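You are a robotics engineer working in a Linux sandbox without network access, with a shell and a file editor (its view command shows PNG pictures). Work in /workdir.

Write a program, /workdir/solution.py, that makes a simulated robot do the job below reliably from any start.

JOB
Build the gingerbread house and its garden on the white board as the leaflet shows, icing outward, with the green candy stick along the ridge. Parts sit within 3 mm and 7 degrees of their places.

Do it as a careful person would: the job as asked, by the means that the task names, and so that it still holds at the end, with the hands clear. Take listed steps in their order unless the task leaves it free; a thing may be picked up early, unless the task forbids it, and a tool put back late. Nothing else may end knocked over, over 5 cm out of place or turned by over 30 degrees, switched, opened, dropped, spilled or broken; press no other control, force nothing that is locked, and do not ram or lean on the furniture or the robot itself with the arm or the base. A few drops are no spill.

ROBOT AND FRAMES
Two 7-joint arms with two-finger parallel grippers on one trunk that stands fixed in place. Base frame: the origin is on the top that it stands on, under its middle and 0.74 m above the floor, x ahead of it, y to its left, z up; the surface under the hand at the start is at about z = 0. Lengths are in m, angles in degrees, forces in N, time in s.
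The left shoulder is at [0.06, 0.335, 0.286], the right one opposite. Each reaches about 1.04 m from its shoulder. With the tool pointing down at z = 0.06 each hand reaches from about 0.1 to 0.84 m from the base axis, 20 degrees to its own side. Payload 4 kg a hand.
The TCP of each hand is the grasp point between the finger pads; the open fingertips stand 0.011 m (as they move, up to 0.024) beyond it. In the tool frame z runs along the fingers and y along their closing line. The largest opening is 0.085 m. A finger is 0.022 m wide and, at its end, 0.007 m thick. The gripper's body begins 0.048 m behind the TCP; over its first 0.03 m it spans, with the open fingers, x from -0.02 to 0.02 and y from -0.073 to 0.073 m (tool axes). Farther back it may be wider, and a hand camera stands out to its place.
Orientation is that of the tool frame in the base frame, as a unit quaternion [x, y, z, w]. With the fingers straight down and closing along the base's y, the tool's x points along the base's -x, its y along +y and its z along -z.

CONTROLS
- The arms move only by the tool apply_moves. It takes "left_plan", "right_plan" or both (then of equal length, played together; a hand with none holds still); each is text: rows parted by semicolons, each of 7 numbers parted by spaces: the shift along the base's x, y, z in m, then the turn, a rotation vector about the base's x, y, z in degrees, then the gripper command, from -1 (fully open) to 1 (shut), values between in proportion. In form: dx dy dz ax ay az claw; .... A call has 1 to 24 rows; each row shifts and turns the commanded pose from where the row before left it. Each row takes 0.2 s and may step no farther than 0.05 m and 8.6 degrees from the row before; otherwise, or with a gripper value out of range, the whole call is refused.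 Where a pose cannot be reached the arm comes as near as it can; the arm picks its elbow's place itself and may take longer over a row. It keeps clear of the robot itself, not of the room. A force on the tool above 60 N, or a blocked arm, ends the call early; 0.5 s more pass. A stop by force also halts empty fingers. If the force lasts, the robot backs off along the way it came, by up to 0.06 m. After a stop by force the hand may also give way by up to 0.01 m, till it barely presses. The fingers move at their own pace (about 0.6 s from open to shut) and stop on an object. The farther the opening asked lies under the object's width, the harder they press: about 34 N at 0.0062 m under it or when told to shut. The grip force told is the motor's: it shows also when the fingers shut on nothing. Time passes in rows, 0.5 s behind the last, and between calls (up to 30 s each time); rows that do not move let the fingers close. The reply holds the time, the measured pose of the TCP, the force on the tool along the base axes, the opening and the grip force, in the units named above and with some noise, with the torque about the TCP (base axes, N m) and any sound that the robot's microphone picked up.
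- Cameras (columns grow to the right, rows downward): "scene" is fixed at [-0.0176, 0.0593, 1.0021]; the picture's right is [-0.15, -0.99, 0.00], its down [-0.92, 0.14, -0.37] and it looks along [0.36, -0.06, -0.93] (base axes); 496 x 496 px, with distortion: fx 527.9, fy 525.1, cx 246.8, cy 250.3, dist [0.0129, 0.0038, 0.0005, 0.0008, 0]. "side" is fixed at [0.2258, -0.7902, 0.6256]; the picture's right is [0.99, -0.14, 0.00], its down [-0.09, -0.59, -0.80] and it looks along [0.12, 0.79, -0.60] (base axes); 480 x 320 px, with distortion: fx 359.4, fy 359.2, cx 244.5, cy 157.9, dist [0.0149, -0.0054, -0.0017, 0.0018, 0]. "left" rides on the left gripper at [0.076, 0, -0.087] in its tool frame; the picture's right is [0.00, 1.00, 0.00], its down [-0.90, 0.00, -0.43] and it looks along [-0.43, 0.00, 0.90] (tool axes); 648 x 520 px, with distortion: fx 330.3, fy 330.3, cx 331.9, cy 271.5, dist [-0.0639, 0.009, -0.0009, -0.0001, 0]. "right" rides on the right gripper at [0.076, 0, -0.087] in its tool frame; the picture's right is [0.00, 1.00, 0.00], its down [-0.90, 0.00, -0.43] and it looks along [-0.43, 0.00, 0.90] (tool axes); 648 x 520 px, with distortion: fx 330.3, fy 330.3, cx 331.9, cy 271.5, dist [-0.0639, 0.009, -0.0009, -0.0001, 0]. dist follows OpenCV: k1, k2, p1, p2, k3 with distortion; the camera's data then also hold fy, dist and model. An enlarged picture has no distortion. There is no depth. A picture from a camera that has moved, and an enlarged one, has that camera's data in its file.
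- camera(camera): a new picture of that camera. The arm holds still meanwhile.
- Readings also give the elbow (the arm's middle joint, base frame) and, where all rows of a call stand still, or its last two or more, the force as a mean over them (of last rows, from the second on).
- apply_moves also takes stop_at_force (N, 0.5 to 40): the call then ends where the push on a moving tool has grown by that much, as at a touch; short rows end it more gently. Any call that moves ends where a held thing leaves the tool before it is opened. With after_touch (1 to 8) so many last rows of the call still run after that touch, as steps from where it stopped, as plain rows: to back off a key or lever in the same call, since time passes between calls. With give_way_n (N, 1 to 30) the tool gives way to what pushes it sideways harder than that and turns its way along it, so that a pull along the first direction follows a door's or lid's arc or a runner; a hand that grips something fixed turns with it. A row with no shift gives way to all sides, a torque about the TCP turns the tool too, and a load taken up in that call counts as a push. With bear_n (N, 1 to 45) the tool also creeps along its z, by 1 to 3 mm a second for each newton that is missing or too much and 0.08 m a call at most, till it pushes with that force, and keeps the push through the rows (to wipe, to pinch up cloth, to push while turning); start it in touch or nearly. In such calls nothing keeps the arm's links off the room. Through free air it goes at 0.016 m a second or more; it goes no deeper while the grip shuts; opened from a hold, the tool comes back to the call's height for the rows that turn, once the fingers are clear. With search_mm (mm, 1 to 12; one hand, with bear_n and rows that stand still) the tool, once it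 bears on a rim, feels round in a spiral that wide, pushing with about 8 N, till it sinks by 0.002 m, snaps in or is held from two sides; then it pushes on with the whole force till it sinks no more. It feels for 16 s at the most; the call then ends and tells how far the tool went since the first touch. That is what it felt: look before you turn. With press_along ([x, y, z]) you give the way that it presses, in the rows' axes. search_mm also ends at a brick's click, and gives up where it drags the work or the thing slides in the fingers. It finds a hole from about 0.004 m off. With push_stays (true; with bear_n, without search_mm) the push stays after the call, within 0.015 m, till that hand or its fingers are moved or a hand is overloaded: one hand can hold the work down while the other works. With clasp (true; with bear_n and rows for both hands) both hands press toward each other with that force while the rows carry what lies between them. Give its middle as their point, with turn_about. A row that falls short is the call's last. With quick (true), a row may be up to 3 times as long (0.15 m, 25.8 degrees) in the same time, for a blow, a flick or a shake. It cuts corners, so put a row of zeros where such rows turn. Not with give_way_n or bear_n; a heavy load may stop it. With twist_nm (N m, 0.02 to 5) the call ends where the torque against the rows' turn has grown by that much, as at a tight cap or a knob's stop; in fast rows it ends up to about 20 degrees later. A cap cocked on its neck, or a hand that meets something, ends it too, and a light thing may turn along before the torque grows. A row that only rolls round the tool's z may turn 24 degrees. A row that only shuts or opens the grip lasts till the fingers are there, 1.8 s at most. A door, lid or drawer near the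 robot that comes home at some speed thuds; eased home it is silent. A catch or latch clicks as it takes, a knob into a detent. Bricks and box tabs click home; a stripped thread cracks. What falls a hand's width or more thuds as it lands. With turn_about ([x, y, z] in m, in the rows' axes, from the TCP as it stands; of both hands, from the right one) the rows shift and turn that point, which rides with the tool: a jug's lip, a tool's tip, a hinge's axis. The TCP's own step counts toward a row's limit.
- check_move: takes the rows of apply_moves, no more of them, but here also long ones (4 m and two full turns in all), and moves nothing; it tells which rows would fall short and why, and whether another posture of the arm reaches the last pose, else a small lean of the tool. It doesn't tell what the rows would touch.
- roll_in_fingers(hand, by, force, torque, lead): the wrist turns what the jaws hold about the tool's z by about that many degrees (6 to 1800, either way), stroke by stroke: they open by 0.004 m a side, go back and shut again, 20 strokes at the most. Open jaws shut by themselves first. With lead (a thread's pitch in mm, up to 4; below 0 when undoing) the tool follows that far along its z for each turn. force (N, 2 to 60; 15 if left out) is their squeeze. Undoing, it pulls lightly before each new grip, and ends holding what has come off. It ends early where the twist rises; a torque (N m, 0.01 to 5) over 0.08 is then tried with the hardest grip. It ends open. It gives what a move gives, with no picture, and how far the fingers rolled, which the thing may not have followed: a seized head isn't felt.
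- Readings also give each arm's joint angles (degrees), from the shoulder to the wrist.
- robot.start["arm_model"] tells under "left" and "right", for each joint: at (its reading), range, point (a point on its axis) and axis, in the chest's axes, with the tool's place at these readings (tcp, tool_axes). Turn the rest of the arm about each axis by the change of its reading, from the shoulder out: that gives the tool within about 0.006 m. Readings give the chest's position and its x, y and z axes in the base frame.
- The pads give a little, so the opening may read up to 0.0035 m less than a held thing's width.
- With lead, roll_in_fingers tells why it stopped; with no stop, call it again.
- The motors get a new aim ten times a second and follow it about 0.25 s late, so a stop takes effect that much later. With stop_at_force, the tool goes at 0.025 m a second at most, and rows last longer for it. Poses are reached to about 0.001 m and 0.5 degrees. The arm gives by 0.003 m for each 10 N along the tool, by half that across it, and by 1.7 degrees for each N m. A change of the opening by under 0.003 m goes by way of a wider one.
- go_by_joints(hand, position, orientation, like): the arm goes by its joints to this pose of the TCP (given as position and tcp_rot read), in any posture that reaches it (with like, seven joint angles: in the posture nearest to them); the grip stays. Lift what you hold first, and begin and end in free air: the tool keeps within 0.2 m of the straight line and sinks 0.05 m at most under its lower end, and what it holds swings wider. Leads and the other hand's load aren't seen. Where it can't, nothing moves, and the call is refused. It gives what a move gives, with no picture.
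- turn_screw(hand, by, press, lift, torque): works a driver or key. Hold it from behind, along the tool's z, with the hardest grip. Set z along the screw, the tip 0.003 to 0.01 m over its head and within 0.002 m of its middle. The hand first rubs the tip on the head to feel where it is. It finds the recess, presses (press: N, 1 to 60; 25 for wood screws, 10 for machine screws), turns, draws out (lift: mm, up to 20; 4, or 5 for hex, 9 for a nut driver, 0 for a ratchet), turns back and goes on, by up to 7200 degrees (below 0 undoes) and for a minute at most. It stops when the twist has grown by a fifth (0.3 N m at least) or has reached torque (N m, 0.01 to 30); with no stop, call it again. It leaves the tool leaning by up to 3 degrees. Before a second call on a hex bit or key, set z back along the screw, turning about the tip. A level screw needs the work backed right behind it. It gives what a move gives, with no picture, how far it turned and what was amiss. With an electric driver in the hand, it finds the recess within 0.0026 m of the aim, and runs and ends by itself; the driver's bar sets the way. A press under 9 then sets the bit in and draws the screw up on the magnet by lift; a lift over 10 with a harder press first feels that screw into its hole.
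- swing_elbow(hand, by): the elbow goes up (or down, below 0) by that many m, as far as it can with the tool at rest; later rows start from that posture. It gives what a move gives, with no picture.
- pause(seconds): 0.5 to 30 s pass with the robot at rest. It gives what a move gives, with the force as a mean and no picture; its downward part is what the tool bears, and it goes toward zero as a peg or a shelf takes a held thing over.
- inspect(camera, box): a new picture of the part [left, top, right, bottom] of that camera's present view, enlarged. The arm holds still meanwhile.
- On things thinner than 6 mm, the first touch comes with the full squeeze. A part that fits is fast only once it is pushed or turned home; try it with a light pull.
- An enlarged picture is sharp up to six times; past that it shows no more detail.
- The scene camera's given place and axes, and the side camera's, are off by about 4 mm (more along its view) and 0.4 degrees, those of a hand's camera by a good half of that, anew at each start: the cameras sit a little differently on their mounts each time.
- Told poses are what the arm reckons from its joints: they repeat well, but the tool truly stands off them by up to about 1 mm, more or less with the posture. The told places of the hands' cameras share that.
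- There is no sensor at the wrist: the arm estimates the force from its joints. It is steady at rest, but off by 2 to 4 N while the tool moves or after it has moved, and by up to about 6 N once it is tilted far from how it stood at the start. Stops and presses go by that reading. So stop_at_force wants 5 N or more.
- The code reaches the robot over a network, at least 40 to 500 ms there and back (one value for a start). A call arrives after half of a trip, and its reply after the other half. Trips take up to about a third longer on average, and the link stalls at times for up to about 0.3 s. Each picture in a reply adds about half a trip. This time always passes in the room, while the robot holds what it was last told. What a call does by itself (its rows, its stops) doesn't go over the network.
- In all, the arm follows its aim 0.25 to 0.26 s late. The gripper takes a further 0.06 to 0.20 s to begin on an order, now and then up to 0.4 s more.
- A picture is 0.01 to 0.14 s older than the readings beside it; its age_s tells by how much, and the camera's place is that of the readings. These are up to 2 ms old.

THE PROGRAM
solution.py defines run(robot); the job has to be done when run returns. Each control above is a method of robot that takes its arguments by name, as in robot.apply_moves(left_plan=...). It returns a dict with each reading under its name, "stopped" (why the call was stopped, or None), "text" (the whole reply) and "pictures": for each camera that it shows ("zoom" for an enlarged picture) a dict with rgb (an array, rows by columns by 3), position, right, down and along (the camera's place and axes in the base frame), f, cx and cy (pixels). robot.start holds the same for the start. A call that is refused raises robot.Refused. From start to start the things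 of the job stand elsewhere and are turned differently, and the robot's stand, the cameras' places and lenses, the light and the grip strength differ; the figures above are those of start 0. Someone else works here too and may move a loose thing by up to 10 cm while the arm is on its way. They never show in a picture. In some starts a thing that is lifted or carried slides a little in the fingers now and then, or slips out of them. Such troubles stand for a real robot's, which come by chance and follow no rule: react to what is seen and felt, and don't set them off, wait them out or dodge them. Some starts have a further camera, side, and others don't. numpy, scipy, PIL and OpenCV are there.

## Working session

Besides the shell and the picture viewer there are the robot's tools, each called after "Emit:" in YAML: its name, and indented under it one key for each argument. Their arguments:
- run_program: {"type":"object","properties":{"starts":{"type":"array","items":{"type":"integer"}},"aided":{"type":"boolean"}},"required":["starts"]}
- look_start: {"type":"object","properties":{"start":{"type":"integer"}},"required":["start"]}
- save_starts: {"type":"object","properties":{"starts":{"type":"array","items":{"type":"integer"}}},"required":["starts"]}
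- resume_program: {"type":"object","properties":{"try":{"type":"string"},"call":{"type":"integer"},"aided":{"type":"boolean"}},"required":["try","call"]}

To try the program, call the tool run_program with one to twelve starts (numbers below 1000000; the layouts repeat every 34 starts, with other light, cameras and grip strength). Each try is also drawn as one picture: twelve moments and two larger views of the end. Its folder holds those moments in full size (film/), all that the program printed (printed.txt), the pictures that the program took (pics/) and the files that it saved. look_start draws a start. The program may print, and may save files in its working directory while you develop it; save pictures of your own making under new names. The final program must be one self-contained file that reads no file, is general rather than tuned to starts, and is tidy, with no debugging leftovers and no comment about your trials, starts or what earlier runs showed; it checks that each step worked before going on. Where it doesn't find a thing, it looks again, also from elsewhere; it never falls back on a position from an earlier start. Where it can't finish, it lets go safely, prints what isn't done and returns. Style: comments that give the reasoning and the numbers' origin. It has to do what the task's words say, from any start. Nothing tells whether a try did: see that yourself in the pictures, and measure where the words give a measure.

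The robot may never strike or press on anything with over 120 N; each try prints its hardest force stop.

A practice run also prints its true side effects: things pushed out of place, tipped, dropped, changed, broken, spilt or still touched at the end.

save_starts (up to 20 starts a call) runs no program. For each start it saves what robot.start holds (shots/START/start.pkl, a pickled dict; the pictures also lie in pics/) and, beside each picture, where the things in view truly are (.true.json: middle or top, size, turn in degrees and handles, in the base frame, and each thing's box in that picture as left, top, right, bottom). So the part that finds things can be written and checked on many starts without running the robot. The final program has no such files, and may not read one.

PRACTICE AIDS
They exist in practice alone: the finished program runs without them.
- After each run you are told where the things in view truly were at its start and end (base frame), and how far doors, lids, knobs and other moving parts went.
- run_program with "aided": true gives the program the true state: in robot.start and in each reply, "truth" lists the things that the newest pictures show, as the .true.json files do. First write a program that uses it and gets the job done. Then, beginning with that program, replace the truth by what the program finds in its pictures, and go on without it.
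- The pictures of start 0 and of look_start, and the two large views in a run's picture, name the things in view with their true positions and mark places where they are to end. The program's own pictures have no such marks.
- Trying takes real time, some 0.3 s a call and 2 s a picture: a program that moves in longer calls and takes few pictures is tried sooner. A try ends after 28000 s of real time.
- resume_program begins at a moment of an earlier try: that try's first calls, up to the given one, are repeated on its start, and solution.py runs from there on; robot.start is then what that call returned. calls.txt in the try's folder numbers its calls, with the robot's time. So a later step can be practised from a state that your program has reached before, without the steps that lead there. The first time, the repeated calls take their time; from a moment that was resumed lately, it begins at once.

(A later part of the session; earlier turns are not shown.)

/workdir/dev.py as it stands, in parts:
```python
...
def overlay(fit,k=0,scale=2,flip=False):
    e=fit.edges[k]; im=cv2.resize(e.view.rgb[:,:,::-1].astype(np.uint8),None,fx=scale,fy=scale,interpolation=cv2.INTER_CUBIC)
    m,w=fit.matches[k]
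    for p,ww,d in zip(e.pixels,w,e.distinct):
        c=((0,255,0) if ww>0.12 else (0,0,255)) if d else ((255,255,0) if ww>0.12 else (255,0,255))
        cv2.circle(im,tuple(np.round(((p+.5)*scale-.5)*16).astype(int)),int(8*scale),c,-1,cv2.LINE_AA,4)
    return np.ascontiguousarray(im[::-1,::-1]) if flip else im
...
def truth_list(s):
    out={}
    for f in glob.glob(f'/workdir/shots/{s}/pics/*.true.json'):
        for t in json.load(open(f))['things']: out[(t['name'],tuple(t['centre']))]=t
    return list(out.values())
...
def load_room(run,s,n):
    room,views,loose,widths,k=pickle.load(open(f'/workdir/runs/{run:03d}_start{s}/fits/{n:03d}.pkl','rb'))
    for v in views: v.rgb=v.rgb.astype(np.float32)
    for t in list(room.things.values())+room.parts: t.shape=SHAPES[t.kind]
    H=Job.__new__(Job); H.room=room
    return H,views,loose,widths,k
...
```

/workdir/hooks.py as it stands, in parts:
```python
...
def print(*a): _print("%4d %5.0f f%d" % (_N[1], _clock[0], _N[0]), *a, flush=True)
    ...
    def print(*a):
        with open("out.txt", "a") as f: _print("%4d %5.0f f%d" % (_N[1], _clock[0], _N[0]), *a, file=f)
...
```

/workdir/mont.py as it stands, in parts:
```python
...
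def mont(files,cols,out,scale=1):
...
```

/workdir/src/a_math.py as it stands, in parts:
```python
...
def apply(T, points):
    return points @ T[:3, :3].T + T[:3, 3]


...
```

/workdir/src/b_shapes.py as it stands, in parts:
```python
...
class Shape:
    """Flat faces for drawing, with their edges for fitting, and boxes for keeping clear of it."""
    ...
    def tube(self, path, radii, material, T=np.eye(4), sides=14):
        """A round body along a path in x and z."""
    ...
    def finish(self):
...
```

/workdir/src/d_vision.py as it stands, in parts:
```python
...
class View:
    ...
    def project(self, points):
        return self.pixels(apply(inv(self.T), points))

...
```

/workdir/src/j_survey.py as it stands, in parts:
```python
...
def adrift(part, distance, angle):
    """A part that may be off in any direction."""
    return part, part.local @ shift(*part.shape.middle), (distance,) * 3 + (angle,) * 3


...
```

```bash
cd /workdir && grep -v "refit\| at \| line\| grip" runs/017_start0/out.txt | sed 's/np.float64//g' | cut -c1-170 | sed -n 9,150p
```

```text
  32    69 f7 lollipop [ 321. -383.   13.] 0.3 [-0.89 -0.44  0.14] [ 0.5 -0.7 -0.2 -0.  -0.8  2.6] [  1.   254.04]
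  32    69 f7 plan left wall 1.5 [('leave', 'right', 'left wall')] 6.6 [-0.26  0.   -0.97]
  44    97 f11 no free way for the left arm
  44    97 f11 !! left wall: no arm finds a place to look from
  44    97 f11 plan left wall 2.2 [('leave', 'right', 'left wall')] 6.0 [-0.26 -0.   -0.97]
  56   121 f24  in -1.0 [-1.4 -0.3  1.  -0.1  0.4 -0.2]
  59   124 f26  verify 0 1.0 1.3 0.6
  59   124 f26 plan right wall 0.4 [('leave', 'right', 'right wall')] 6.6 [ 0.  0. -1.]
  74   155 f34 !! right wall: no arm finds a place to look from
  74   155 f34 plan right wall 2.2 [('leave', 'right', 'right wall')] 5.3 [-0.  0. -1.]
  77   158 f36 !! right wall: no arm finds a place to look from
  77   158 f36 plan right wall 1.8 [('leave', 'right', 'a slot of the large rack'), ('take', 'right', 'a slot of the large rack'), ('leave', 'right', 'right wall')] 5.3 [
  80   163 f38 !! right wall: no arm finds a place to look from
  80   163 f38 plan right wall 2.2 [('leave', 'right', 'a slot of the large rack'), ('take', 'right', 'a slot of the large rack'), ('leave', 'right', 'right wall')] 5.3 [
  93   189 f55  in -0.5 [-0.2 -0.1  0.5  0.2 -0.  -0.2]
  96   193 f61  verify 0 0.83 1.0 0.4
 103   208 f66  verify 1 0.84 1.5 1.2
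 103   208 f66 plan right wall 0.9 [('leave', 'right', 'right wall')] 6.6 [ 0.  0. -1.]
 116   231 f70 !! right wall: no arm finds a place to look from
 116   231 f70 plan right wall 2.1 [('leave', 'right', 'right wall')] 4.8 [ 0.01  0.   -1.  ]
 119   233 f72 !! right wall: no arm finds a place to look from
 119   233 f72 plan right wall 1.8 [('leave', 'right', 'a slot of the large rack'), ('take', 'right', 'a slot of the large rack'), ('leave', 'right', 'right wall')] 4.8 [
 122   239 f74 !! right wall: no arm finds a place to look from
 122   239 f74 plan right wall 2.0 [('leave', 'right', 'a slot of the large rack'), ('take', 'right', 'a slot of the large rack'), ('leave', 'right', 'right wall')] 4.8 [
 125   241 f76 !! right wall: no arm finds a place to look from
 125   241 f76 plan right wall 2.2 [('leave', 'right', 'a slot of the large rack'), ('take', 'right', 'a slot of the large rack'), ('leave', 'right', 'right wall')] 4.8 [
 134   261 f97 !! right wall: it can't be made out in the fingers
 134   261 f97 plan right wall 2.1 [('leave', 'right', 'a slot of the large rack'), ('take', 'right', 'a slot of the large rack'), ('leave', 'right', 'right wall')] 4.8 [
 149   296 f114  in -0.7 [-0.6 -0.   0.7  0.4 -0.3  0.3]
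 152   299 f116  verify 0 0.91 1.5 0.2
 152   299 f116 NOT DONE right wall
 152   299 f116 plan window gable 0.4 [('leave', 'right', 'window gable')] 6.6 [ 0.  0. -1.]
 175   345 f131  in 0.7 [ 0.  -0.1 -0.7  0.1  0.1 -0.1]
 178   348 f133  verify 0 0.82 1.1 0.9
 185   364 f139  verify 1 0.85 0.8 0.5
 185   364 f139 plan door gable 0.5 [('leave', 'right', 'door gable')] 6.6 [ 0.  0. -1.]
 201   395 f143  in 0.4 [-0.4  0.6 -0.4  0.2 -0.   0. ]
 204   398 f145  verify 0 1.0 3.0 2.6
 208   409 f147  verify 1 1.0 1.4 1.1
 208   409 f147 plan door 1.6 [('leave', 'left', 'door')] 32 [ 0.    0.34 -0.94]
 228   458 f151  in -0.4 [-0.   1.   0.4  0.  -0.   0.1]
 231   461 f153  verify 0 1.0 1.2 2.6
 231   461 f153 plan tabbed tree half 0.5 [('leave', 'left', 'tabbed tree half')] 6.6 [ 0.  0. -1.]
 246   486 f157  in 1.2 [-0.1  0.1 -1.2  0.1 -0.1 -0.2]
 249   488 f159  verify 0 1.0 1.4 1.0
 249   488 f159 plan pointed tree half 1.0 [('leave', 'right', 'pointed tree half')] 6.6 [ 0.  0. -1.]
 267   524 f163  in 0.9 [-0.4 -0.7 -0.9 -0.1 -0.2 -0.1]
 270   527 f165  verify 0 0.93 1.0 0.7
 270   527 f165 plan left roof 0.8 [('leave', 'left', 'left roof')] 6.6 [ 0.  0. -1.]
 290   569 f169  in -0.9 [ 0.2 -1.2  0.1  0.4  0.2  0.1]
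 293   572 f171  verify 0 1.0 2.8 2.1
 297   580 f173  verify 1 0.98 2.2 1.0
 297   580 f173 plan right roof 1.9 [('leave', 'left', 'right roof')] 6.6 [-0.64  0.   -0.77]
 313   604 f177  in 0.7 [-0.1 -0.2 -0.8 -0.3  1.  -0.3]
 316   606 f183  verify 0 0.76 1.4 4.2
 321   620 f191  verify 1 0.32 3.6 5.6
 324   625 f195  verify 2 0.28 1.5 1.2
 324   625 f195 !! right roof: it isn't where it was let go
 329   634 f196 !! right roof: it can't be found
 329   634 f196 NOT DONE right roof
 329   634 f196 plan candy stick 0.8 [('leave', 'right', 'candy stick')] 11 [-0.71  0.   -0.71]
 345   660 f204  in 0.2 [-0.6 -0.1 -0.2 -0.2 -0.1 -0.1]
 348   662 f210  verify 0 0.52 6.3 2.0
 355   680 f213  verify 1 0.52 10.3 7.3
 358   684 f220  verify 2 0.49 10.6 5.5
 358   684 f220 !! candy stick: it isn't where it was let go
 363   694 f221 !! candy stick: it can't be found
 363   694 f221 NOT DONE candy stick
 363   694 f221 plan left fence 1.1 [('leave', 'left', 'left fence')] 6.6 [-0.26  0.   -0.97]
 379   726 f225  in 2.0 [ 0.9  1.6 -2.   0.2  0.4  0.1]
 382   728 f227  verify 0 1.0 1.7 0.8
 382   728 f227 plan right fence 0.2 [('leave', 'left', 'right fence')] 6.6 [ 0.  0. -1.]
 397   752 f231  in 0.5 [-0.3 -0.4 -0.5  0.2  0.   0. ]
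 400   755 f237  verify 0 0.9 2.8 2.7
 407   776 f245  verify 1 0.88 2.6 3.0
 407   776 f245 plan right fence 0.2 [('leave', 'right', 'right fence')] 6.6 [ 0.  0. -1.]
 417   790 f257 !! right fence: no arm finds a place to look from
 417   790 f257 plan right fence 0.3 [('leave', 'right', 'right fence')] 5.3 [ 0.01  0.   -1.  ]
 425   805 f263  in -1.7 [ 0.2 -1.4  1.7 -0.  -0.2 -0.2]
 428   808 f269  verify 0 0.82 0.9 0.5
 432   819 f277  verify 1 0.9 1.0 3.9
 432   819 f277 plan left cane 1.2 [('leave', 'right', 'left cane')] 31 [ 0.   -0.26 -0.97]
 455   893 f296  in 1.4 [-0.9 -0.2 -1.4 -0.2  0.2 -0.1]
 458   897 f298  verify 0 0.77 2.2 4.6
 465   916 f307  verify 1 0.82 3.7 12.6
 465   916 f307 plan left cane 1.6 [('leave', 'left', 'left cane')] 31 [ 0.   -0.07 -1.  ]
 487   958 f322  in 0.7 [-0.7 -1.  -0.7 -0.4 -0.2 -0.3]
 490   961 f324  verify 0 0.73 1.5 2.7
 498   981 f333  verify 1 0.75 2.6 3.8
 498   981 f333 plan left cane 1.2 [('leave', 'left', 'left cane')] 31 [ 0.   -0.26 -0.97]
 518  1018 f356  in 18.9 [  0.3   0.2 -18.9   0.3   0.3  -0.1]
 524  1021 f373 !! left cane: it can't be made out in the fingers
 524  1021 f373 plan left cane 2.2 [('leave', 'left', 'left cane')] 30.4 [ 0.1  -0.23 -0.97]
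 536  1054 f390 !! left cane: it can't be made out in the fingers
 536  1054 f390 plan left cane 2.4 [('leave', 'left', 'a hole of the small rack'), ('take', 'left', 'a hole of the small rack'), ('leave', 'left', 'left cane')] 30.4 [ 0.
 547  1084 f392  in 3.1 [ 0.4 -0.3 -3.1  0.4  0.2  0.1]
 550  1088 f394  verify 0 0.83 0.6 2.4
 554  1096 f403  verify 1 0.8 2.1 7.3
 554  1096 f403 plan left cane 0.8 [('leave', 'left', 'left cane')] 31 [ 0.   -0.26 -0.97]
 570  1122 f426 !! left cane: it can't be made out in the fingers
 570  1122 f426 plan left cane 2.0 [('leave', 'left', 'left cane')] 30.4 [-0.   -0.26 -0.97]
 577  1141 f431 !! left cane: the board isn't where it was
 577  1141 f431 plan left cane 2.2 [('leave', 'left', 'a hole of the small rack'), ('take', 'left', 'a hole of the small rack'), ('leave', 'left', 'left cane')] 30.4 [-0.
 584  1152 f433  in 16.4 [  0.3   0.4 -16.4  -0.1   0.   -0. ]
 597  1182 f446  in 16.3 [  0.3  -0.1 -16.3   0.1  -0.1   0.1]
 609  1209 f459  in -0.9 [-0.4  0.3  0.9 -0.4 -0.2  0.3]
 612  1212 f461  verify 0 0.61 1.3 1.3
 622  1243 f470  verify 1 0.77 1.9 3.9
 622  1243 f470 plan left cane 1.1 [('leave', 'right', 'left cane')] 31 [ 0.   -0.26 -0.97]
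 635  1271 f477 !! left cane: the board isn't where it was
 635  1271 f477 plan left cane 2.2 [('leave', 'right', 'left cane')] 29.5 [-0.   -0.25 -0.97]
 638  1276 f482 !! left cane: the board isn't where it was
 638  1276 f482 NOT DONE left cane
```

```bash
cd /workdir && sed 's/np.float64//g' runs/017_start0/out.txt | awk '$1>=432 && $1<=500' | cut -c1-170; cat mont.py
```

```text
 432   819 f274   refit board [(0.88), (0.88), (0.89), (0.89), (0.89)] 506 [-1.6 -0.7  1.7 -0.2  0.4 -0.5]
 432   819 f277   refit fence [(0.9), (0.89), (0.56)] 295 [ 0.  -1.3 -0.8 -2.9 -0.2  2.6]
 432   819 f277  verify 1 0.9 1.0 3.9
 432   819 f277 plan left cane 1.2 [('leave', 'right', 'left cane')] 31 [ 0.   -0.26 -0.97]
 436   855 f278   refit small rack [(0.99)] 1159 [ 0.4  0.3  1.1 -0.1 -0.1 -0.1]
 436   855 f279   refit cane [(0.75)] 204 [-0.  -0.1  0.   0.3  0.8  6.4]
 438   859 f279  at [-0.4 -0.8 -0.6 -0.1  0.1 -0.3]
 439   860 f279  grip 31 4 29.5 9.9
 441   862 f279  grip 31 5 29.5 15.9
 445   869 f280   refit board [(0.97)] 570 [-2.4  0.2  0.3  0.2  0.1 -0.1]
 445   869 f281   refit cane [(0.7)] 187 [-1.   2.   1.1 -0.9 -1.8  3.2]
 450   883 f286   refit board [(0.9), (0.9), (0.9), (0.9), (0.9)] 245 [ 0.2 -1.2  0.7  0.4 -0.5 -0.5]
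 451   883 f296   refit cane [(0.69), (0.7), (0.59), (0.7), (0.71), (0.7), (0.47), (0.69), (0.71), (0.7)] 271 [ 0.6  0.3 -0.6  0.7 -0.5  3.5]
 454   891 f296   line [-0.1  0.   0.2  0.3 -0.   0.5]
 455   893 f296  in 1.4 [-0.9 -0.2 -1.4 -0.2  0.2 -0.1]
 458   897 f297   refit board [(0.93)] 680 [-0.2  0.2 -0.7  0.1  0.2 -0.1]
 458   897 f298   refit cane [(0.77)] 197 [-2.8 -0.7 -1.8 -1.5  2.1 -3.8]
 458   897 f298  verify 0 0.77 2.2 4.6
 465   916 f299   refit board [(0.97)] 207 [ 1.7 -0.2  0.2  0.8  0.8  0.6]
 465   916 f307   refit cane [(0.78), (0.76), (0.46), (0.33), (0.73), (0.8), (0.44), (0.82)] 275 [ -2.2   3.7  -0.7   3.8   1.6 -11.9]
 465   916 f307  verify 1 0.82 3.7 12.6
 465   916 f307 plan left cane 1.6 [('leave', 'left', 'left cane')] 31 [ 0.   -0.07 -1.  ]
 470   926 f308   refit board [(0.98)] 636 [-0.2 -2.1 -1.2 -0.4  0.3  0. ]
 470   926 f309   refit cane [(0.75)] 189 [-0.   0.   0.  -0.6  0.5  3.8]
 472   930 f309  at [ 0.3  0.5 -0.5  0.2 -0.3  0.1]
 473   931 f309  grip 31 5 30.4 19.8
 477   935 f310   refit board [(0.99)] 586 [ 0.2 -0.3 -0.1 -0.1  0.2  0.1]
 477   935 f311   refit cane [(0.61)] 183 [-1.8 -4.  -1.   3.6 -1.3 -1.5]
 482   949 f312   refit board [(0.94)] 297 [ 2.2  4.3 -0.7  0.4 -0.2 -0.6]
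 483   949 f322   refit cane [(0.64), (0.64), (0.66), (0.66), (0.68), (0.64), (0.68), (0.64), (0.64), (0.64)] 278 [ 5.  -5.2 -1.8  3.7  4.2 -2.6]
 486   955 f322   line [-0.1  0.2  0.1  0.1  0.1  0.2]
 487   958 f322  in 0.7 [-0.7 -1.  -0.7 -0.4 -0.2 -0.3]
 490   961 f323   refit board [(0.98)] 580 [-0.4 -0.3 -0.2  0.1  0.2 -0. ]
 490   961 f324   refit cane [(0.73)] 187 [-2.8 -1.2 -1.1 -1.2  2.3  0.9]
 490   961 f324  verify 0 0.73 1.5 2.7
 498   981 f325   refit board [(0.97)] 196 [0.7 1.1 1.2 0.7 0.9 0.7]
 498   981 f333   refit cane [(0.75), (0.75), (0.73), (0.34), (0.7), (0.65), (0.63), (0.55)] 328 [-3.7 -3.1  0.1 -1.9  3.1  1.2]
 498   981 f333  verify 1 0.75 2.6 3.8
 498   981 f333 plan left cane 1.2 [('leave', 'left', 'left cane')] 31 [ 0.   -0.26 -0.97]
import sys,cv2,numpy as np
def mont(files,cols,out,scale=1):
    ims=[cv2.imread(f) if isinstance(f,str) else f for f in files]
    ims=[cv2.resize(i,None,fx=scale,fy=scale,interpolation=cv2.INTER_AREA if scale<1 else cv2.INTER_CUBIC) for i in ims]
    h=max(i.shape[0] for i in ims);w=max(i.shape[1] for i in ims)
    rows=(len(ims)+cols-1)//cols
    M=np.zeros((rows*h,cols*w,3),np.uint8)
    for k,i in enumerate(ims):
        M[k//cols*h:k//cols*h+i.shape[0],k%cols*w:k%cols*w+i.shape[1]]=i
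    cv2.imwrite(out,M)
if __name__=='__main__':
    mont(sys.argv[4:],int(sys.argv[2]),sys.argv[1],float(sys.argv[3]))
```

```bash
cd /workdir && python - <<'P'
from dev import *
ims=[]
for n in (279,281,298,309,311,324):
    H,views,loose,widths,k=load_room(17,0,n)
    fit=H.fit(views,loose,widths)
    th=loose[0][0]; v=views[0]
    c=v.project(apply(th.T,vec(12,0,55))); r=90
    for im in (cv2.resize(v.rgb[:,:,::-1].astype(np.uint8),None,fx=3,fy=3,interpolation=cv2.INTER_CUBIC),overlay(fit,0,3)):
        x,y=(c*3).astype(int); 
        ims.append(cv2.getRectSubPix(im,(400,400),(float(x),float(y))))
mont(ims,4,'v/a.png',1)
P
```

```text
(no output)
```

View /workdir/v/a.png

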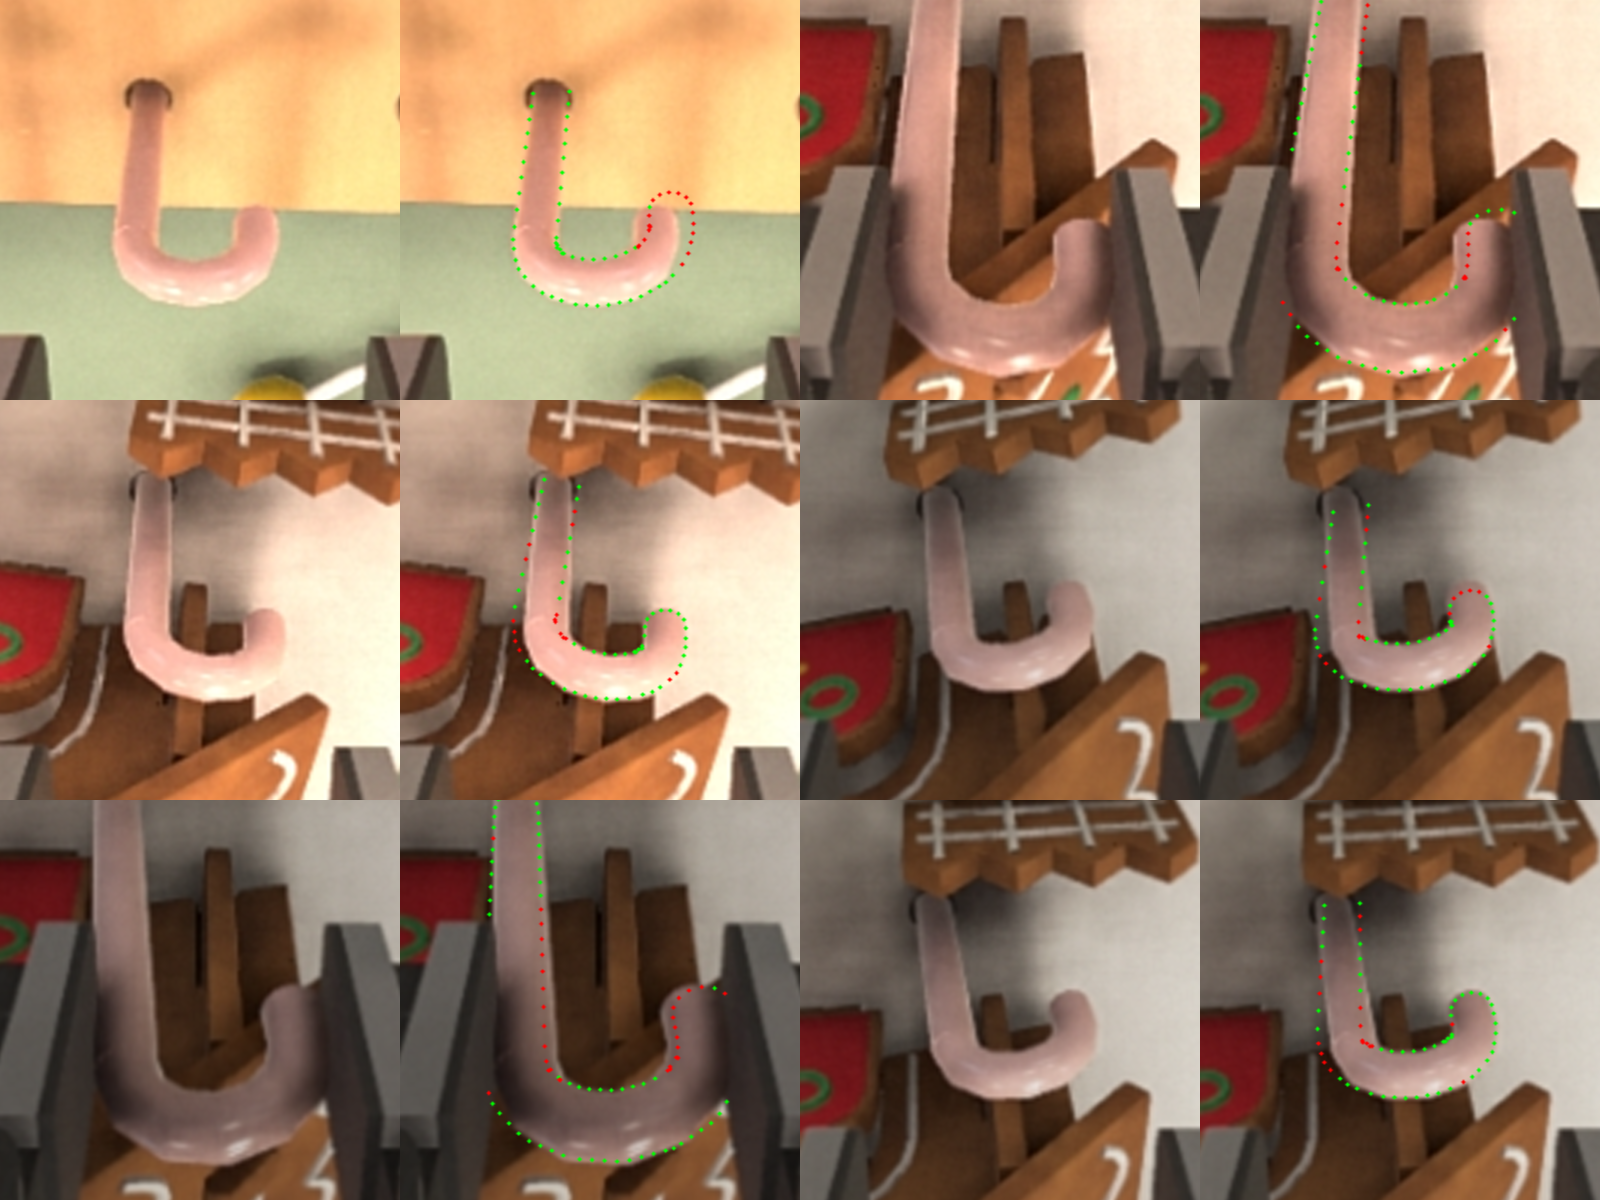

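```bash
cd /workdir && export OMP_NUM_THREADS=1 OPENBLAS_NUM_THREADS=1 && python - <<'P'
from dev import *
seen=set()
for t in truth_list(1):
    if t['name'] not in seen: seen.add(t['name']); print(t['name'],t.get('size'),t['centre'],t.get('tilt'))
P
grep -h "refit cane" runs/017_start*/out.txt | wc -l; for s in 0 4; do grep  "refit cane" runs/017_start$s/out.txt | awk '{print $3}' | tr '\n' ' '; echo; done
```

```text
slotted house board [0.26, 0.2, 0.02] [0.216, -0.02, 0.01] 0
gingerbread side wall [0.12, 0.069, 0.007] [0.228, 0.229, 0.047] 90
gingerbread door gable [0.112, 0.106, 0.007] [0.32, 0.228, 0.064] 90
gingerbread roof [0.136, 0.09, 0.007] [0.412, 0.227, 0.056] 90
gingerbread fence [0.056, 0.044, 0.007] [0.245, -0.324, 0.034] 90
candy cane [0.033, 0.008, 0.081] [0.273, -0.4, 0.044] 2
gingerbread window gable [0.112, 0.106, 0.007] [0.366, 0.228, 0.064] 90
gingerbread door piece [0.032, 0.056, 0.007] [0.199, -0.321, 0.04] 90
tabbed tree half [0.062, 0.072, 0.007] [0.337, -0.329, 0.048] 90
pointed tree half [0.062, 0.08, 0.007] [0.383, -0.332, 0.051] 90
lollipop [0.026, 0.026, 0.08] [0.427, -0.103, 0.008] 81
candy stick [0.011, 0.011, 0.13] [0.38, -0.407, 0.069] 0
80
f279 f281 f296 f298 f307 f309 f311 f322 f324 f333 f339 f341 f356 f358 f373 f375 f390 f392 f394 f403 f405 f411 f426 f433 f435 f446 f448 f459 f461 f470 f472 
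f142 f144 f146 f148 f150 f159 f168 f170 f172 f174 f187 f189 f191 f193 f195 f197 f199 f201 
```

```bash
cd /workdir && export OMP_NUM_THREADS=1 OPENBLAS_NUM_THREADS=1 && cat > t15.py <<'P'
from dev import *
from scipy.optimize import minimize
data=[]
for s,ns in ((0,(279,281,298,309,311,324,339,341,394,461,307,333)),(4,(142,144,146,148,168,170))):
    for n in ns:
        H,views,loose,widths,k=load_room(17,s,n); data.append((H,views,loose[0][0],loose[0][0].local.copy()))
def make(r,R,h,end,drop):
    hook=[(R-x,z) for x,z in arc(0,h,R,0,end,9)]
    a=np.radians(end); last=np.array(hook[-1])+drop*vec(np.sin(a),np.cos(a))
    return Shape().tube([(0,0),(0,h-2)]+hook+[tuple(last)],r,"pink").box((-4,-4,0),(4,4,70)).finish()
def score(p,show=False):
    sh=make(*p); out=[]; ims=[]
    for H,views,th,T in data:
        th.shape=sh; th.local=T; th.kind='cane'
        room=H.room
        fit=H.fit(views,[adrift(th,2,3)],(2.5,1.2,.7,.5))
        out.append(np.mean(np.concatenate([w[e.distinct] for e,(m,w) in zip(fit.edges,fit.matches)])))
        if show:
            c=views[0].project(apply(th.T,vec(12,0,50)))*3
            ims.append(cv2.getRectSubPix(overlay(fit,0,3),(360,400),(float(c[0]),float(c[1])))); print(round(fit.of[th][0],2),fit.x.round(1),end='; ')
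    if show: mont(ims[:12],4,'v/a.png',1)
    return np.mean(out)
if __name__=='__main__':
  for p in ((4,12.5,65,180,6),(4,11.25,65,180,4),(4,11,66,180,4),(4,11.5,65,180,3),(4,11.25,65,200,1),(4,11.25,65,180,2)):
    print(p,round(score(p),3),flush=True)
P
timeout 550 python t15.py
```

```text
(4, 12.5, 65, 180, 6) 0.496
(4, 11.25, 65, 180, 4) 0.571
(4, 11, 66, 180, 4) 0.58
(4, 11.5, 65, 180, 3) 0.547
(4, 11.25, 65, 200, 1) 0.572
(4, 11.25, 65, 180, 2) 0.553
```

```bash
cd /workdir && export OMP_NUM_THREADS=1 OPENBLAS_NUM_THREADS=1 && cat > t16.py <<'P'
from t15 import *
p=np.array([4,11,66,185,3.5]); best=score(p); steps=np.array([.3,.4,1.5,10,1.5]); t=time.time()
for it in range(2):
    for j in (0,1,3,4,2):
        for sg in (-1,1):
            q=p.copy(); q[j]+=sg*steps[j]; q[4]=max(q[4],.3); v=score(q)
            if v>best: best,p=v,q; print(p,round(v,3),flush=True); break
    if it==0: steps*=.7
print(time.time()-t); score(p,True)
P
timeout 570 python t16.py
```

```text
[  4.3  11.   66.  185.    3.5] 0.603
[  4.3  11.   66.  185.    5. ] 0.616
[  4.3   11.    64.95 185.     5.  ] 0.618
42.39904975891113
1.0 [-0.3 -0.9 -0.4  0.9 -0.   0.2]; 0.82 [ 0.8 -1.5 -0.3  0.2  2.1 -1.9]; 0.85 [ 1.1 -1.5  0.7  0.5  4.9 -0.8]; 0.83 [1.3 1.  0.2 4.  2.4 8.7]; 0.84 [-0.4 -0.3  0.9  0.8  5.9  5. ]; 0.83 [2.8 0.2 0.5 1.5 0.4 4.1]; 0.92 [ 2.7  0.5 -0.6 -0.8  1.8  6.1]; 0.68 [-0.2 -1.5 -1.1 -2.3  1.4 -1.8]; 1.0 [ 0.9  0.8 -0.9 -0.7  2.  -1.3]; 0.86 [ 1.8  0.6 -0.1  1.5  1.4  3.2]; 0.65 [ 0.5  2.5 -1.2  0.5 -1.1  2.2]; 0.57 [ 0.4  1.5 -1.5 -1.6 -4.6 -2.7]; 1.0 [-0.2  0.8 -1.2  0.1 -0.2  0. ]; 0.75 [ 2.3 -0.5 -1.  -1.8 -0.3 -2.3]; 0.72 [ 2.   0.1 -1.  -0.9  0.2 -1.8]; 0.68 [ 1.4  1.2  0.3  0.8  0.  -2.1]; 0.88 [ 0.8  3.7  0.7 -1.9  1.6 15.1]; 1.0 [ 0.9 -0.9 -1.  -1.2  0.5 -7.4];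 
```

View /workdir/v/a.png

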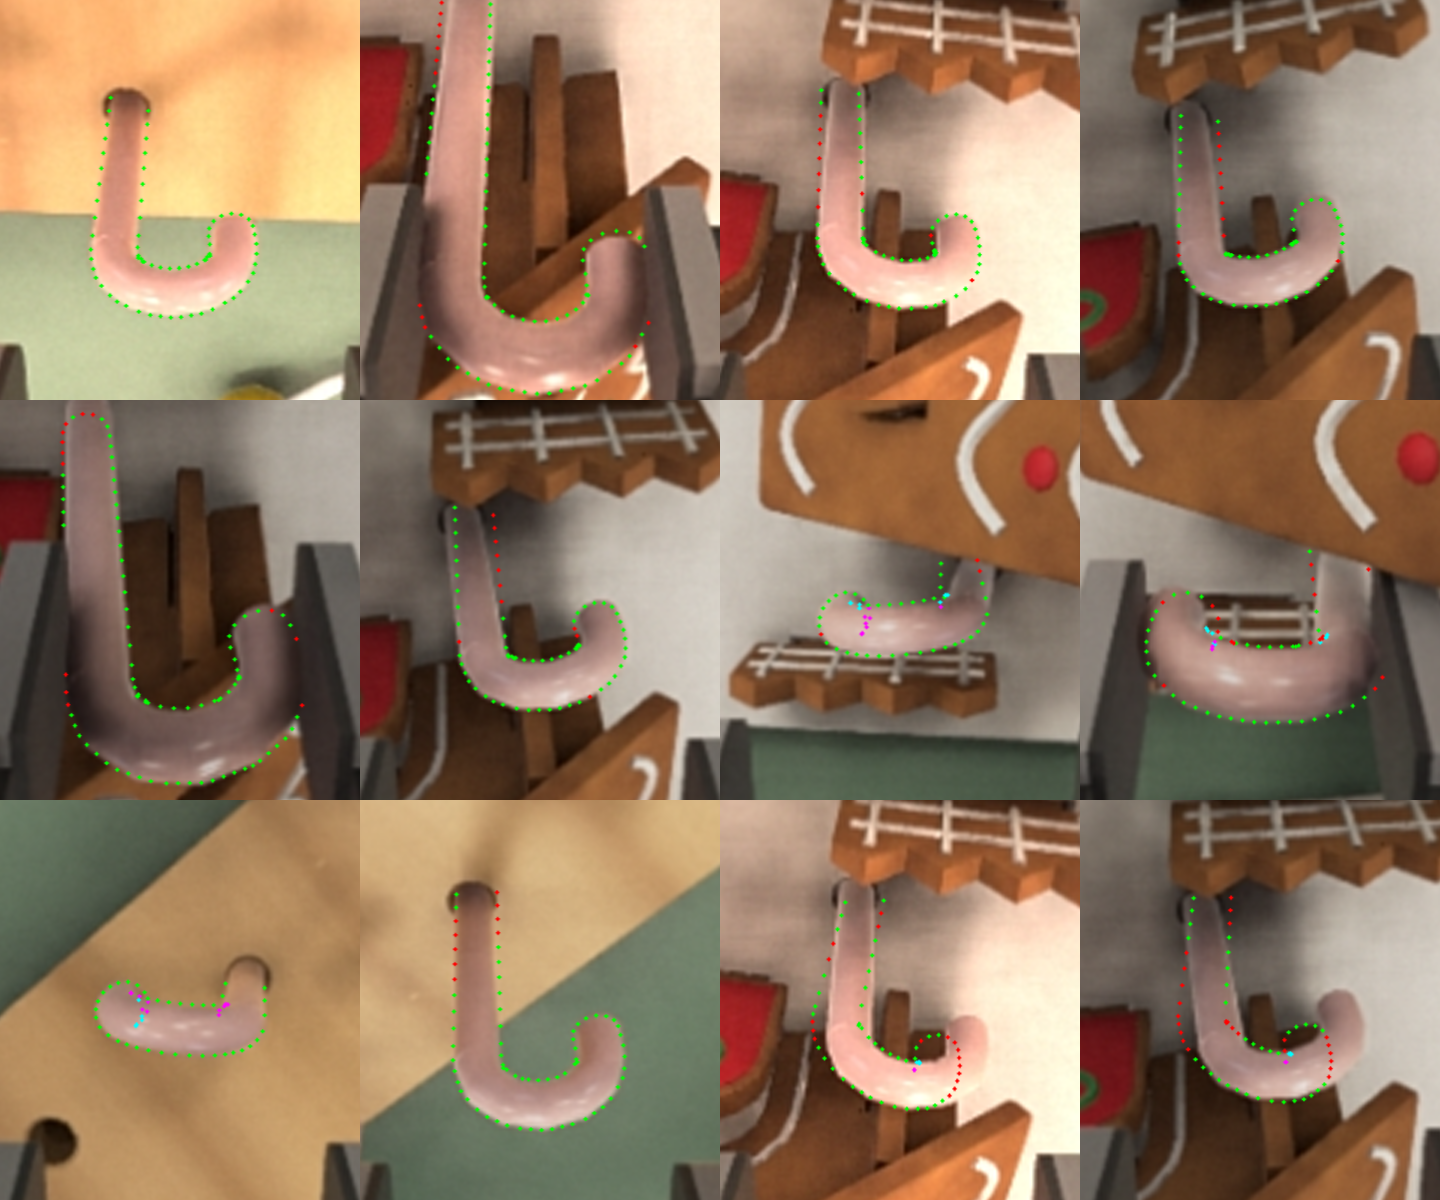

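```bash
cd /workdir && sed 's/np.float64//g; s/[()]//g' runs/017_start1/out.txt | grep -n "" | sed -n '/plan candy stick/,$p' | cut -d: -f2- | cut -c1-150 | head -48; echo; grep -v "refit\| at \| line\| grip" runs/017_start4/out.txt | sed 's/np.float64//g; s/[()]//g' | cut -c1-130 | sed -n 9,62p
```

```text
 301   653 f117 plan candy stick 0.8 ['leave', 'right', 'candy stick'] 11 [-0.71  0.   -0.71]
 305   661 f118   refit small rack [1.0] 755 [-0.2  0.6  0.1 -0.1  0.   0.2]
 305   661 f119   refit stick [0.49] 245 [-0.1 -0.1  0.   1.7  1.4  0. ]
 305   661 f119 !! candy stick: it isn't where it was
 309   667 f120 !! candy stick: it can't be found
 309   667 f120 NOT DONE candy stick
 309   667 f120 plan left fence 1.5 ['leave', 'left', 'left fence'] 6.6 [ 0.26  0.   -0.97]
 315   685 f121   refit small rack [0.98] 1065 [ 0.   0.4 -0.4  0.1 -0.1  0. ]
 315   685 f122   refit fence [1.0] 155 [ 0.1 -0.1 -0.   0.1  0.   0.1]
 317   690 f122  at [-0.1  0.7 -0.4 -0.1  0.2  0. ]
 318   692 f122  grip 6.6 4 5.3 32.1
 323   702 f123   refit board [1.0] 317 [-1.7  4.1 -0.7  0.  -0.   0.2]
 323   702 f124   refit fence [0.85] 75 [-0.  -0.1  0.5  0.   0.8 -0. ]
 323   702 f124 !! left fence: no arm finds a place to look from
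 323   702 f124 plan left fence 2.2 ['leave', 'left', 'left fence'] 5.3 [ 0.26  0.   -0.97]
 326   706 f125   refit board [1.0] 330 [-0.1 -0.3  0.1  0.   0.  -0. ]
 326   706 f126   refit fence [0.82] 75 [-0.  -0.1  0.5  0.   0.8 -0. ]
 326   706 f126 !! left fence: no arm finds a place to look from
 326   706 f126 plan left fence 2.4 ['leave', 'left', 'a slot of the large rack', 'take', 'left', 'a slot of the large rack', 'leave', 'left', 'left f
 329   712 f127   refit large rack [1.0] 1487 [-1.1  1.8 -0.3  0.1  0.1 -0. ]
 329   712 f128   refit fence [0.77] 74 [ 0.2  0.1 -0.  -0.   0.6  0. ]
 329   712 f128 no free way for the right arm
 329   712 f128 no free way for the right arm
 329   712 f128 !! left fence: no arm finds a place to look from
 329   712 f128 plan left fence 2.5 ['leave', 'left', 'a slot of the large rack', 'take', 'left', 'a slot of the large rack', 'leave', 'left', 'left f
 332   723 f129   refit large rack [1.0] 1761 [ 0.4  0.2 -0.4  0.1  0.  -0. ]
 332   723 f130   refit fence [0.79] 81 [ 0.1 -0.1  0.1  0.   0.5 -0. ]
 332   723 f130 !! left fence: no arm finds a place to look from
 332   723 f130 plan left fence 2.5 ['leave', 'left', 'a slot of the large rack', 'take', 'left', 'a slot of the large rack', 'leave', 'left', 'left f
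 335   729 f131   refit large rack [1.0] 1229 [ 0.2 -0.5  0.8 -0.  -0.   0.1]
 335   729 f132   refit fence [0.78] 76 [ 0.   0.1  0.1 -0.   0.3  0. ]
 335   729 f132 no free way for the right arm
 340   751 f133   refit large rack [0.98] 1153 [ 0.6 -2.5 -0.7  0.2 -0.2 -0.3]
 341   751 f143   refit fence [0.79, 0.79, 0.8, 0.79, 0.49, 0.48, 0.8, 0.79, 0.79, 0.79] 272 [ 0.5 -0.1 -0.8  0.1  4.6  0. ]
 344   758 f143   line [-0.1 -0.3  0.3 -0.1 -0.2  0.1]
 345   760 f143  in 0.2 [-0.2  0.  -0.2  0.2  0.3 -0. ]
 348   763 f144   refit large rack [0.93] 1336 [-0.2 -0.1 -0.4 -0.   0.1 -0. ]
 348   763 f145   refit fence [0.75] 186 [ 0.4 -1.8  0.2 -5.2 -0.4  0.8]
 348   763 f145  verify 0 0.75 0.8 5.3
 355   782 f146   refit large rack [1.0] 1805 [ 0.4 -0.5  0.  -0.   0.  -0.4]
 355   782 f150   refit fence [0.85, 0.84, 0.48, 0.42] 300 [-0.6  1.  -3.1  0.1  1.4  1.2]
 355   782 f150  verify 1 0.85 3.3 1.8
 355   782 f150 plan left fence 1.5 ['leave', 'left', 'left fence'] 6.6 [ 0.26  0.   -0.97]
 364   806 f151   refit large rack [1.0] 1574 [ 0.7 -0.4 -1.5  0.  -0.4 -0.2]
 364   806 f155   refit fence [0.86, 0.8, 0.39, 0.98] 153 [-0.6 -1.9  5.4  0.6 -1.  -0.6]
 366   812 f155  at [-0.8 -0.1 -0.1  0.1 -0.2  0.4]
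 367   813 f155  grip 6.6 4 4.8 34.4
 371   820 f156   refit board [0.99] 499 [ 1.4 -2.  -0.4  0.3 -0.2  0. ]

  31    71 f7 lollipop [ 134. -190.   13.] 0.3 [-0.78  0.6   0.15] [-0.  -0.1 -0.3 -0.5 -0.1  1.3] [  1.   240.22]
  31    71 f7 plan left wall 1.3 ['leave', 'right', 'left wall'] 6.6 [ 0.  0. -1.]
  48   108 f11  in 0.7 [ 0.1  0.1 -0.7 -0.   0.1  0. ]
  51   110 f13  verify 0 1.0 0.4 0.6
  51   110 f13 plan right wall 0.4 ['leave', 'right', 'right wall'] 6.6 [ 0.  0. -1.]
  66   137 f17  in 1.4 [ 0.5 -0.5 -1.3  0.3  0.1  0.1]
  69   140 f19  verify 0 1.0 0.8 0.6
  69   140 f19 plan window gable 0.6 ['leave', 'right', 'window gable'] 6.6 [ 0.  0. -1.]
  85   172 f23  in 0.2 [ 0.2 -0.6 -0.2  0.1  0.1 -0.3]
  88   175 f25  verify 0 1.0 1.5 0.8
  88   175 f25 plan door gable 0.2 ['leave', 'right', 'door gable'] 6.6 [ 0.  0. -1.]
 103   201 f29  in 0.3 [ 0.2  0.2 -0.3 -0.1 -0.   0.2]
 106   204 f31  verify 0 1.0 1.5 1.0
 106   204 f31 plan door 5.3 ['leave', 'left', 'a slot of the large rack', 'take', 'right', 'a slot of the large rack', 'leave', '
 128   252 f35  in 9.3 [ 0.1 -0.2 -9.3 -0.1  0.3 -0.1]
 135   266 f48 !! door: it has shifted too far in the fingers
 135   266 f48 plan door 4.4 ['leave', 'left', 'a slot of the board', 'take', 'left', 'a slot of the board', 'leave', 'left', 'doo
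 146   300 f65 !! door: it has shifted too far in the fingers
 146   300 f65 plan door 3.1 ['leave', 'left', 'a slot of the large rack', 'take', 'right', 'a slot of the large rack', 'leave', '
 152   319 f67 !! door: no arm finds a place to look from
 152   319 f67 plan door 3.1 ['leave', 'left', 'a slot of the large rack', 'take', 'right', 'a slot of the large rack', 'leave', '
 159   329 f69  in 6.5 [-0.1 -0.1 -6.5  0.2 -0.2 -0.1]
 162   333 f71  verify 0 0.72 7.4 3.3
 166   340 f76  verify 1 0.44 3.8 6.7
 169   347 f81  verify 2 0.43 1.0 5.6
 169   347 f81 !! door: it isn't where it was let go
 173   354 f82 !! door: it can't be found
 173   354 f82 NOT DONE door
 173   354 f82 plan tabbed tree half 0.9 ['leave', 'left', 'tabbed tree half'] 6.6 [ 0.26  0.   -0.97]
 190   390 f86  in 1.4 [-0.2 -1.2 -1.4  0.3 -0.1 -0. ]
 193   394 f88  verify 0 1.0 1.0 0.2
 193   394 f88 plan pointed tree half 1.1 ['leave', 'left', 'pointed tree half'] 6.6 [ 0.26  0.   -0.97]
 208   419 f92  in 0.5 [-0.4  0.6 -0.5  0.2  0.  -0. ]
 211   423 f94  verify 0 1.0 1.2 1.9
 211   423 f94 plan right roof 0.5 ['leave', 'left', 'right roof'] 6.6 [ 0.  0. -1.]
 227   456 f98  in -0.5 [-0.4 -0.8 -0.1  0.5 -0.1 -0.3]
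 230   460 f100  verify 0 1.0 2.1 1.0
 236   474 f102  verify 1 0.96 1.5 0.4
 236   474 f102 plan left roof 2.6 ['leave', 'left', 'left roof'] 6.6 [-0.77  0.   -0.64]
 254   511 f106  in -1.8 [-0.   2.1  0.5 -0.2  0.6  0.2]
 257   514 f108  verify 0 1.0 1.2 1.0
 257   514 f108 plan candy stick 1.0 ['leave', 'left', 'candy stick'] 11 [-0.57  0.   -0.82]
 274   548 f112  in 0.3 [ 0.7  0.2 -0.3 -0.2 -0.1  0. ]
 277   551 f114  verify 0 1.0 1.6 0.5
 277   551 f114 plan left fence 2.0 ['leave', 'left', 'left fence'] 6.6 [ 0.5   0.   -0.87]
 292   581 f118  in -0.6 [ 0.4 -0.   0.6  0.2  0.3 -0.1]
 295   584 f120  verify 0 1.0 1.5 0.8
 295   584 f120 plan right fence 1.3 ['leave', 'left', 'right fence'] 6.6 [ 0.26  0.   -0.97]
 311   614 f124  in -1.0 [-0.1 -0.3  1.   0.1 -0.1  0.2]
 314   618 f126  verify 0 1.0 2.4 0.7
 322   642 f132  verify 1 0.99 2.7 1.0
 322   642 f132 plan right fence 1.1 ['leave', 'left', 'right fence'] 6.6 [ 0.26  0.   -0.97]
 341   684 f136  in 5.9 [ 0.1  0.4 -5.9  0.1  0.1 -0.2]
 344   687 f138  verify 0 1.0 1.5 0.4
```

```bash
cd /workdir && python mont.py v/a.png 3 0.55 runs/017_start1/fits/119.jpg runs/017_start1/fits/121.jpg runs/017_start1/fits/124.jpg runs/017_start4/fits/034.jpg runs/017_start4/fits/035.jpg runs/017_start4/fits/037.jpg; sed 's/np.float64//g; s/[()]//g' runs/017_start4/out.txt | awk '$1>=106 && $1<=136' | cut -c1-150; sed 's/np.float64//g; s/[()]//g' runs/017_start1/out.txt | grep "isn't where\|stopped\|get there" | cut -c1-200
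```

```text
 106   204 f30   refit board [1.0] 941 [-0.2 -0.2  0.1 -0.   0.1  0. ]
 106   204 f31   refit door gable [1.0] 168 [-0.7  0.4 -0.1  0.4 -0.9 -0.1]
 106   204 f31  verify 0 1.0 1.5 1.0
 106   204 f31 plan door 5.3 ['leave', 'left', 'a slot of the large rack', 'take', 'right', 'a slot of the large rack', 'leave', 'right', 'door'] 32 [
 115   230 f32   refit small rack [0.99] 911 [-0.5 -0.4  0.2  0.1 -0.2 -0.1]
 115   230 f33   refit door [0.98] 138 [ 0.1 -0.1 -0.  -0.4  0.   0. ]
 117   235 f33  at [-0.1  0.4 -0.3 -0.1  0.2 -0. ]
 118   236 f33  grip 32 4 30.5 8.9
 120   239 f33  grip 32 5 30.5 11.0
 124   246 f34   refit large rack [1.0] 444 [-2.4 -1.9  0.3 -0.1  0.   0.1]
 124   246 f35   refit door [0.78] 66 [ 2.   1.   0.1 -1.8  4.5  1.8]
 127   251 f35   line [ 0.4  0.3 -0.3 -0.1  0.2 -0.1]
 128   252 f35  in 9.3 [ 0.1 -0.2 -9.3 -0.1  0.3 -0.1]
 130   254 f36   refit large rack [0.92] 265 [-0.3 -0.1  0.1 -0.  -0.   0. ]
 130   254 f37   refit door [0.97] 70 [ 1.2 -0.3 -0.3  0.5  2.5 -0.9]
 134   266 f38   refit large rack [1.0] 848 [ 0.7  2.4 -0.1  0.4  0.4  0.2]
 135   266 f48   refit door [0.76, 0.77, 0.77, 0.77, 0.73, 0.73, 0.59, 0.76, 0.75, 0.76] 158 [ 0.8  1.   1.2 -1.5 16.   1.5]
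 135   266 f48 !! door: it has shifted too far in the fingers
 135   266 f48 plan door 4.4 ['leave', 'left', 'a slot of the board', 'take', 'left', 'a slot of the board', 'leave', 'left', 'door'] 30.5 [-0.04 -0.6
 305   661 f119 !! candy stick: it isn't where it was
 632  1448 f387 !! left cane: the board isn't where it was
 638  1465 f392 !! left cane: the board isn't where it was
 641  1473 f397 !! left cane: the small rack isn't where it was
```

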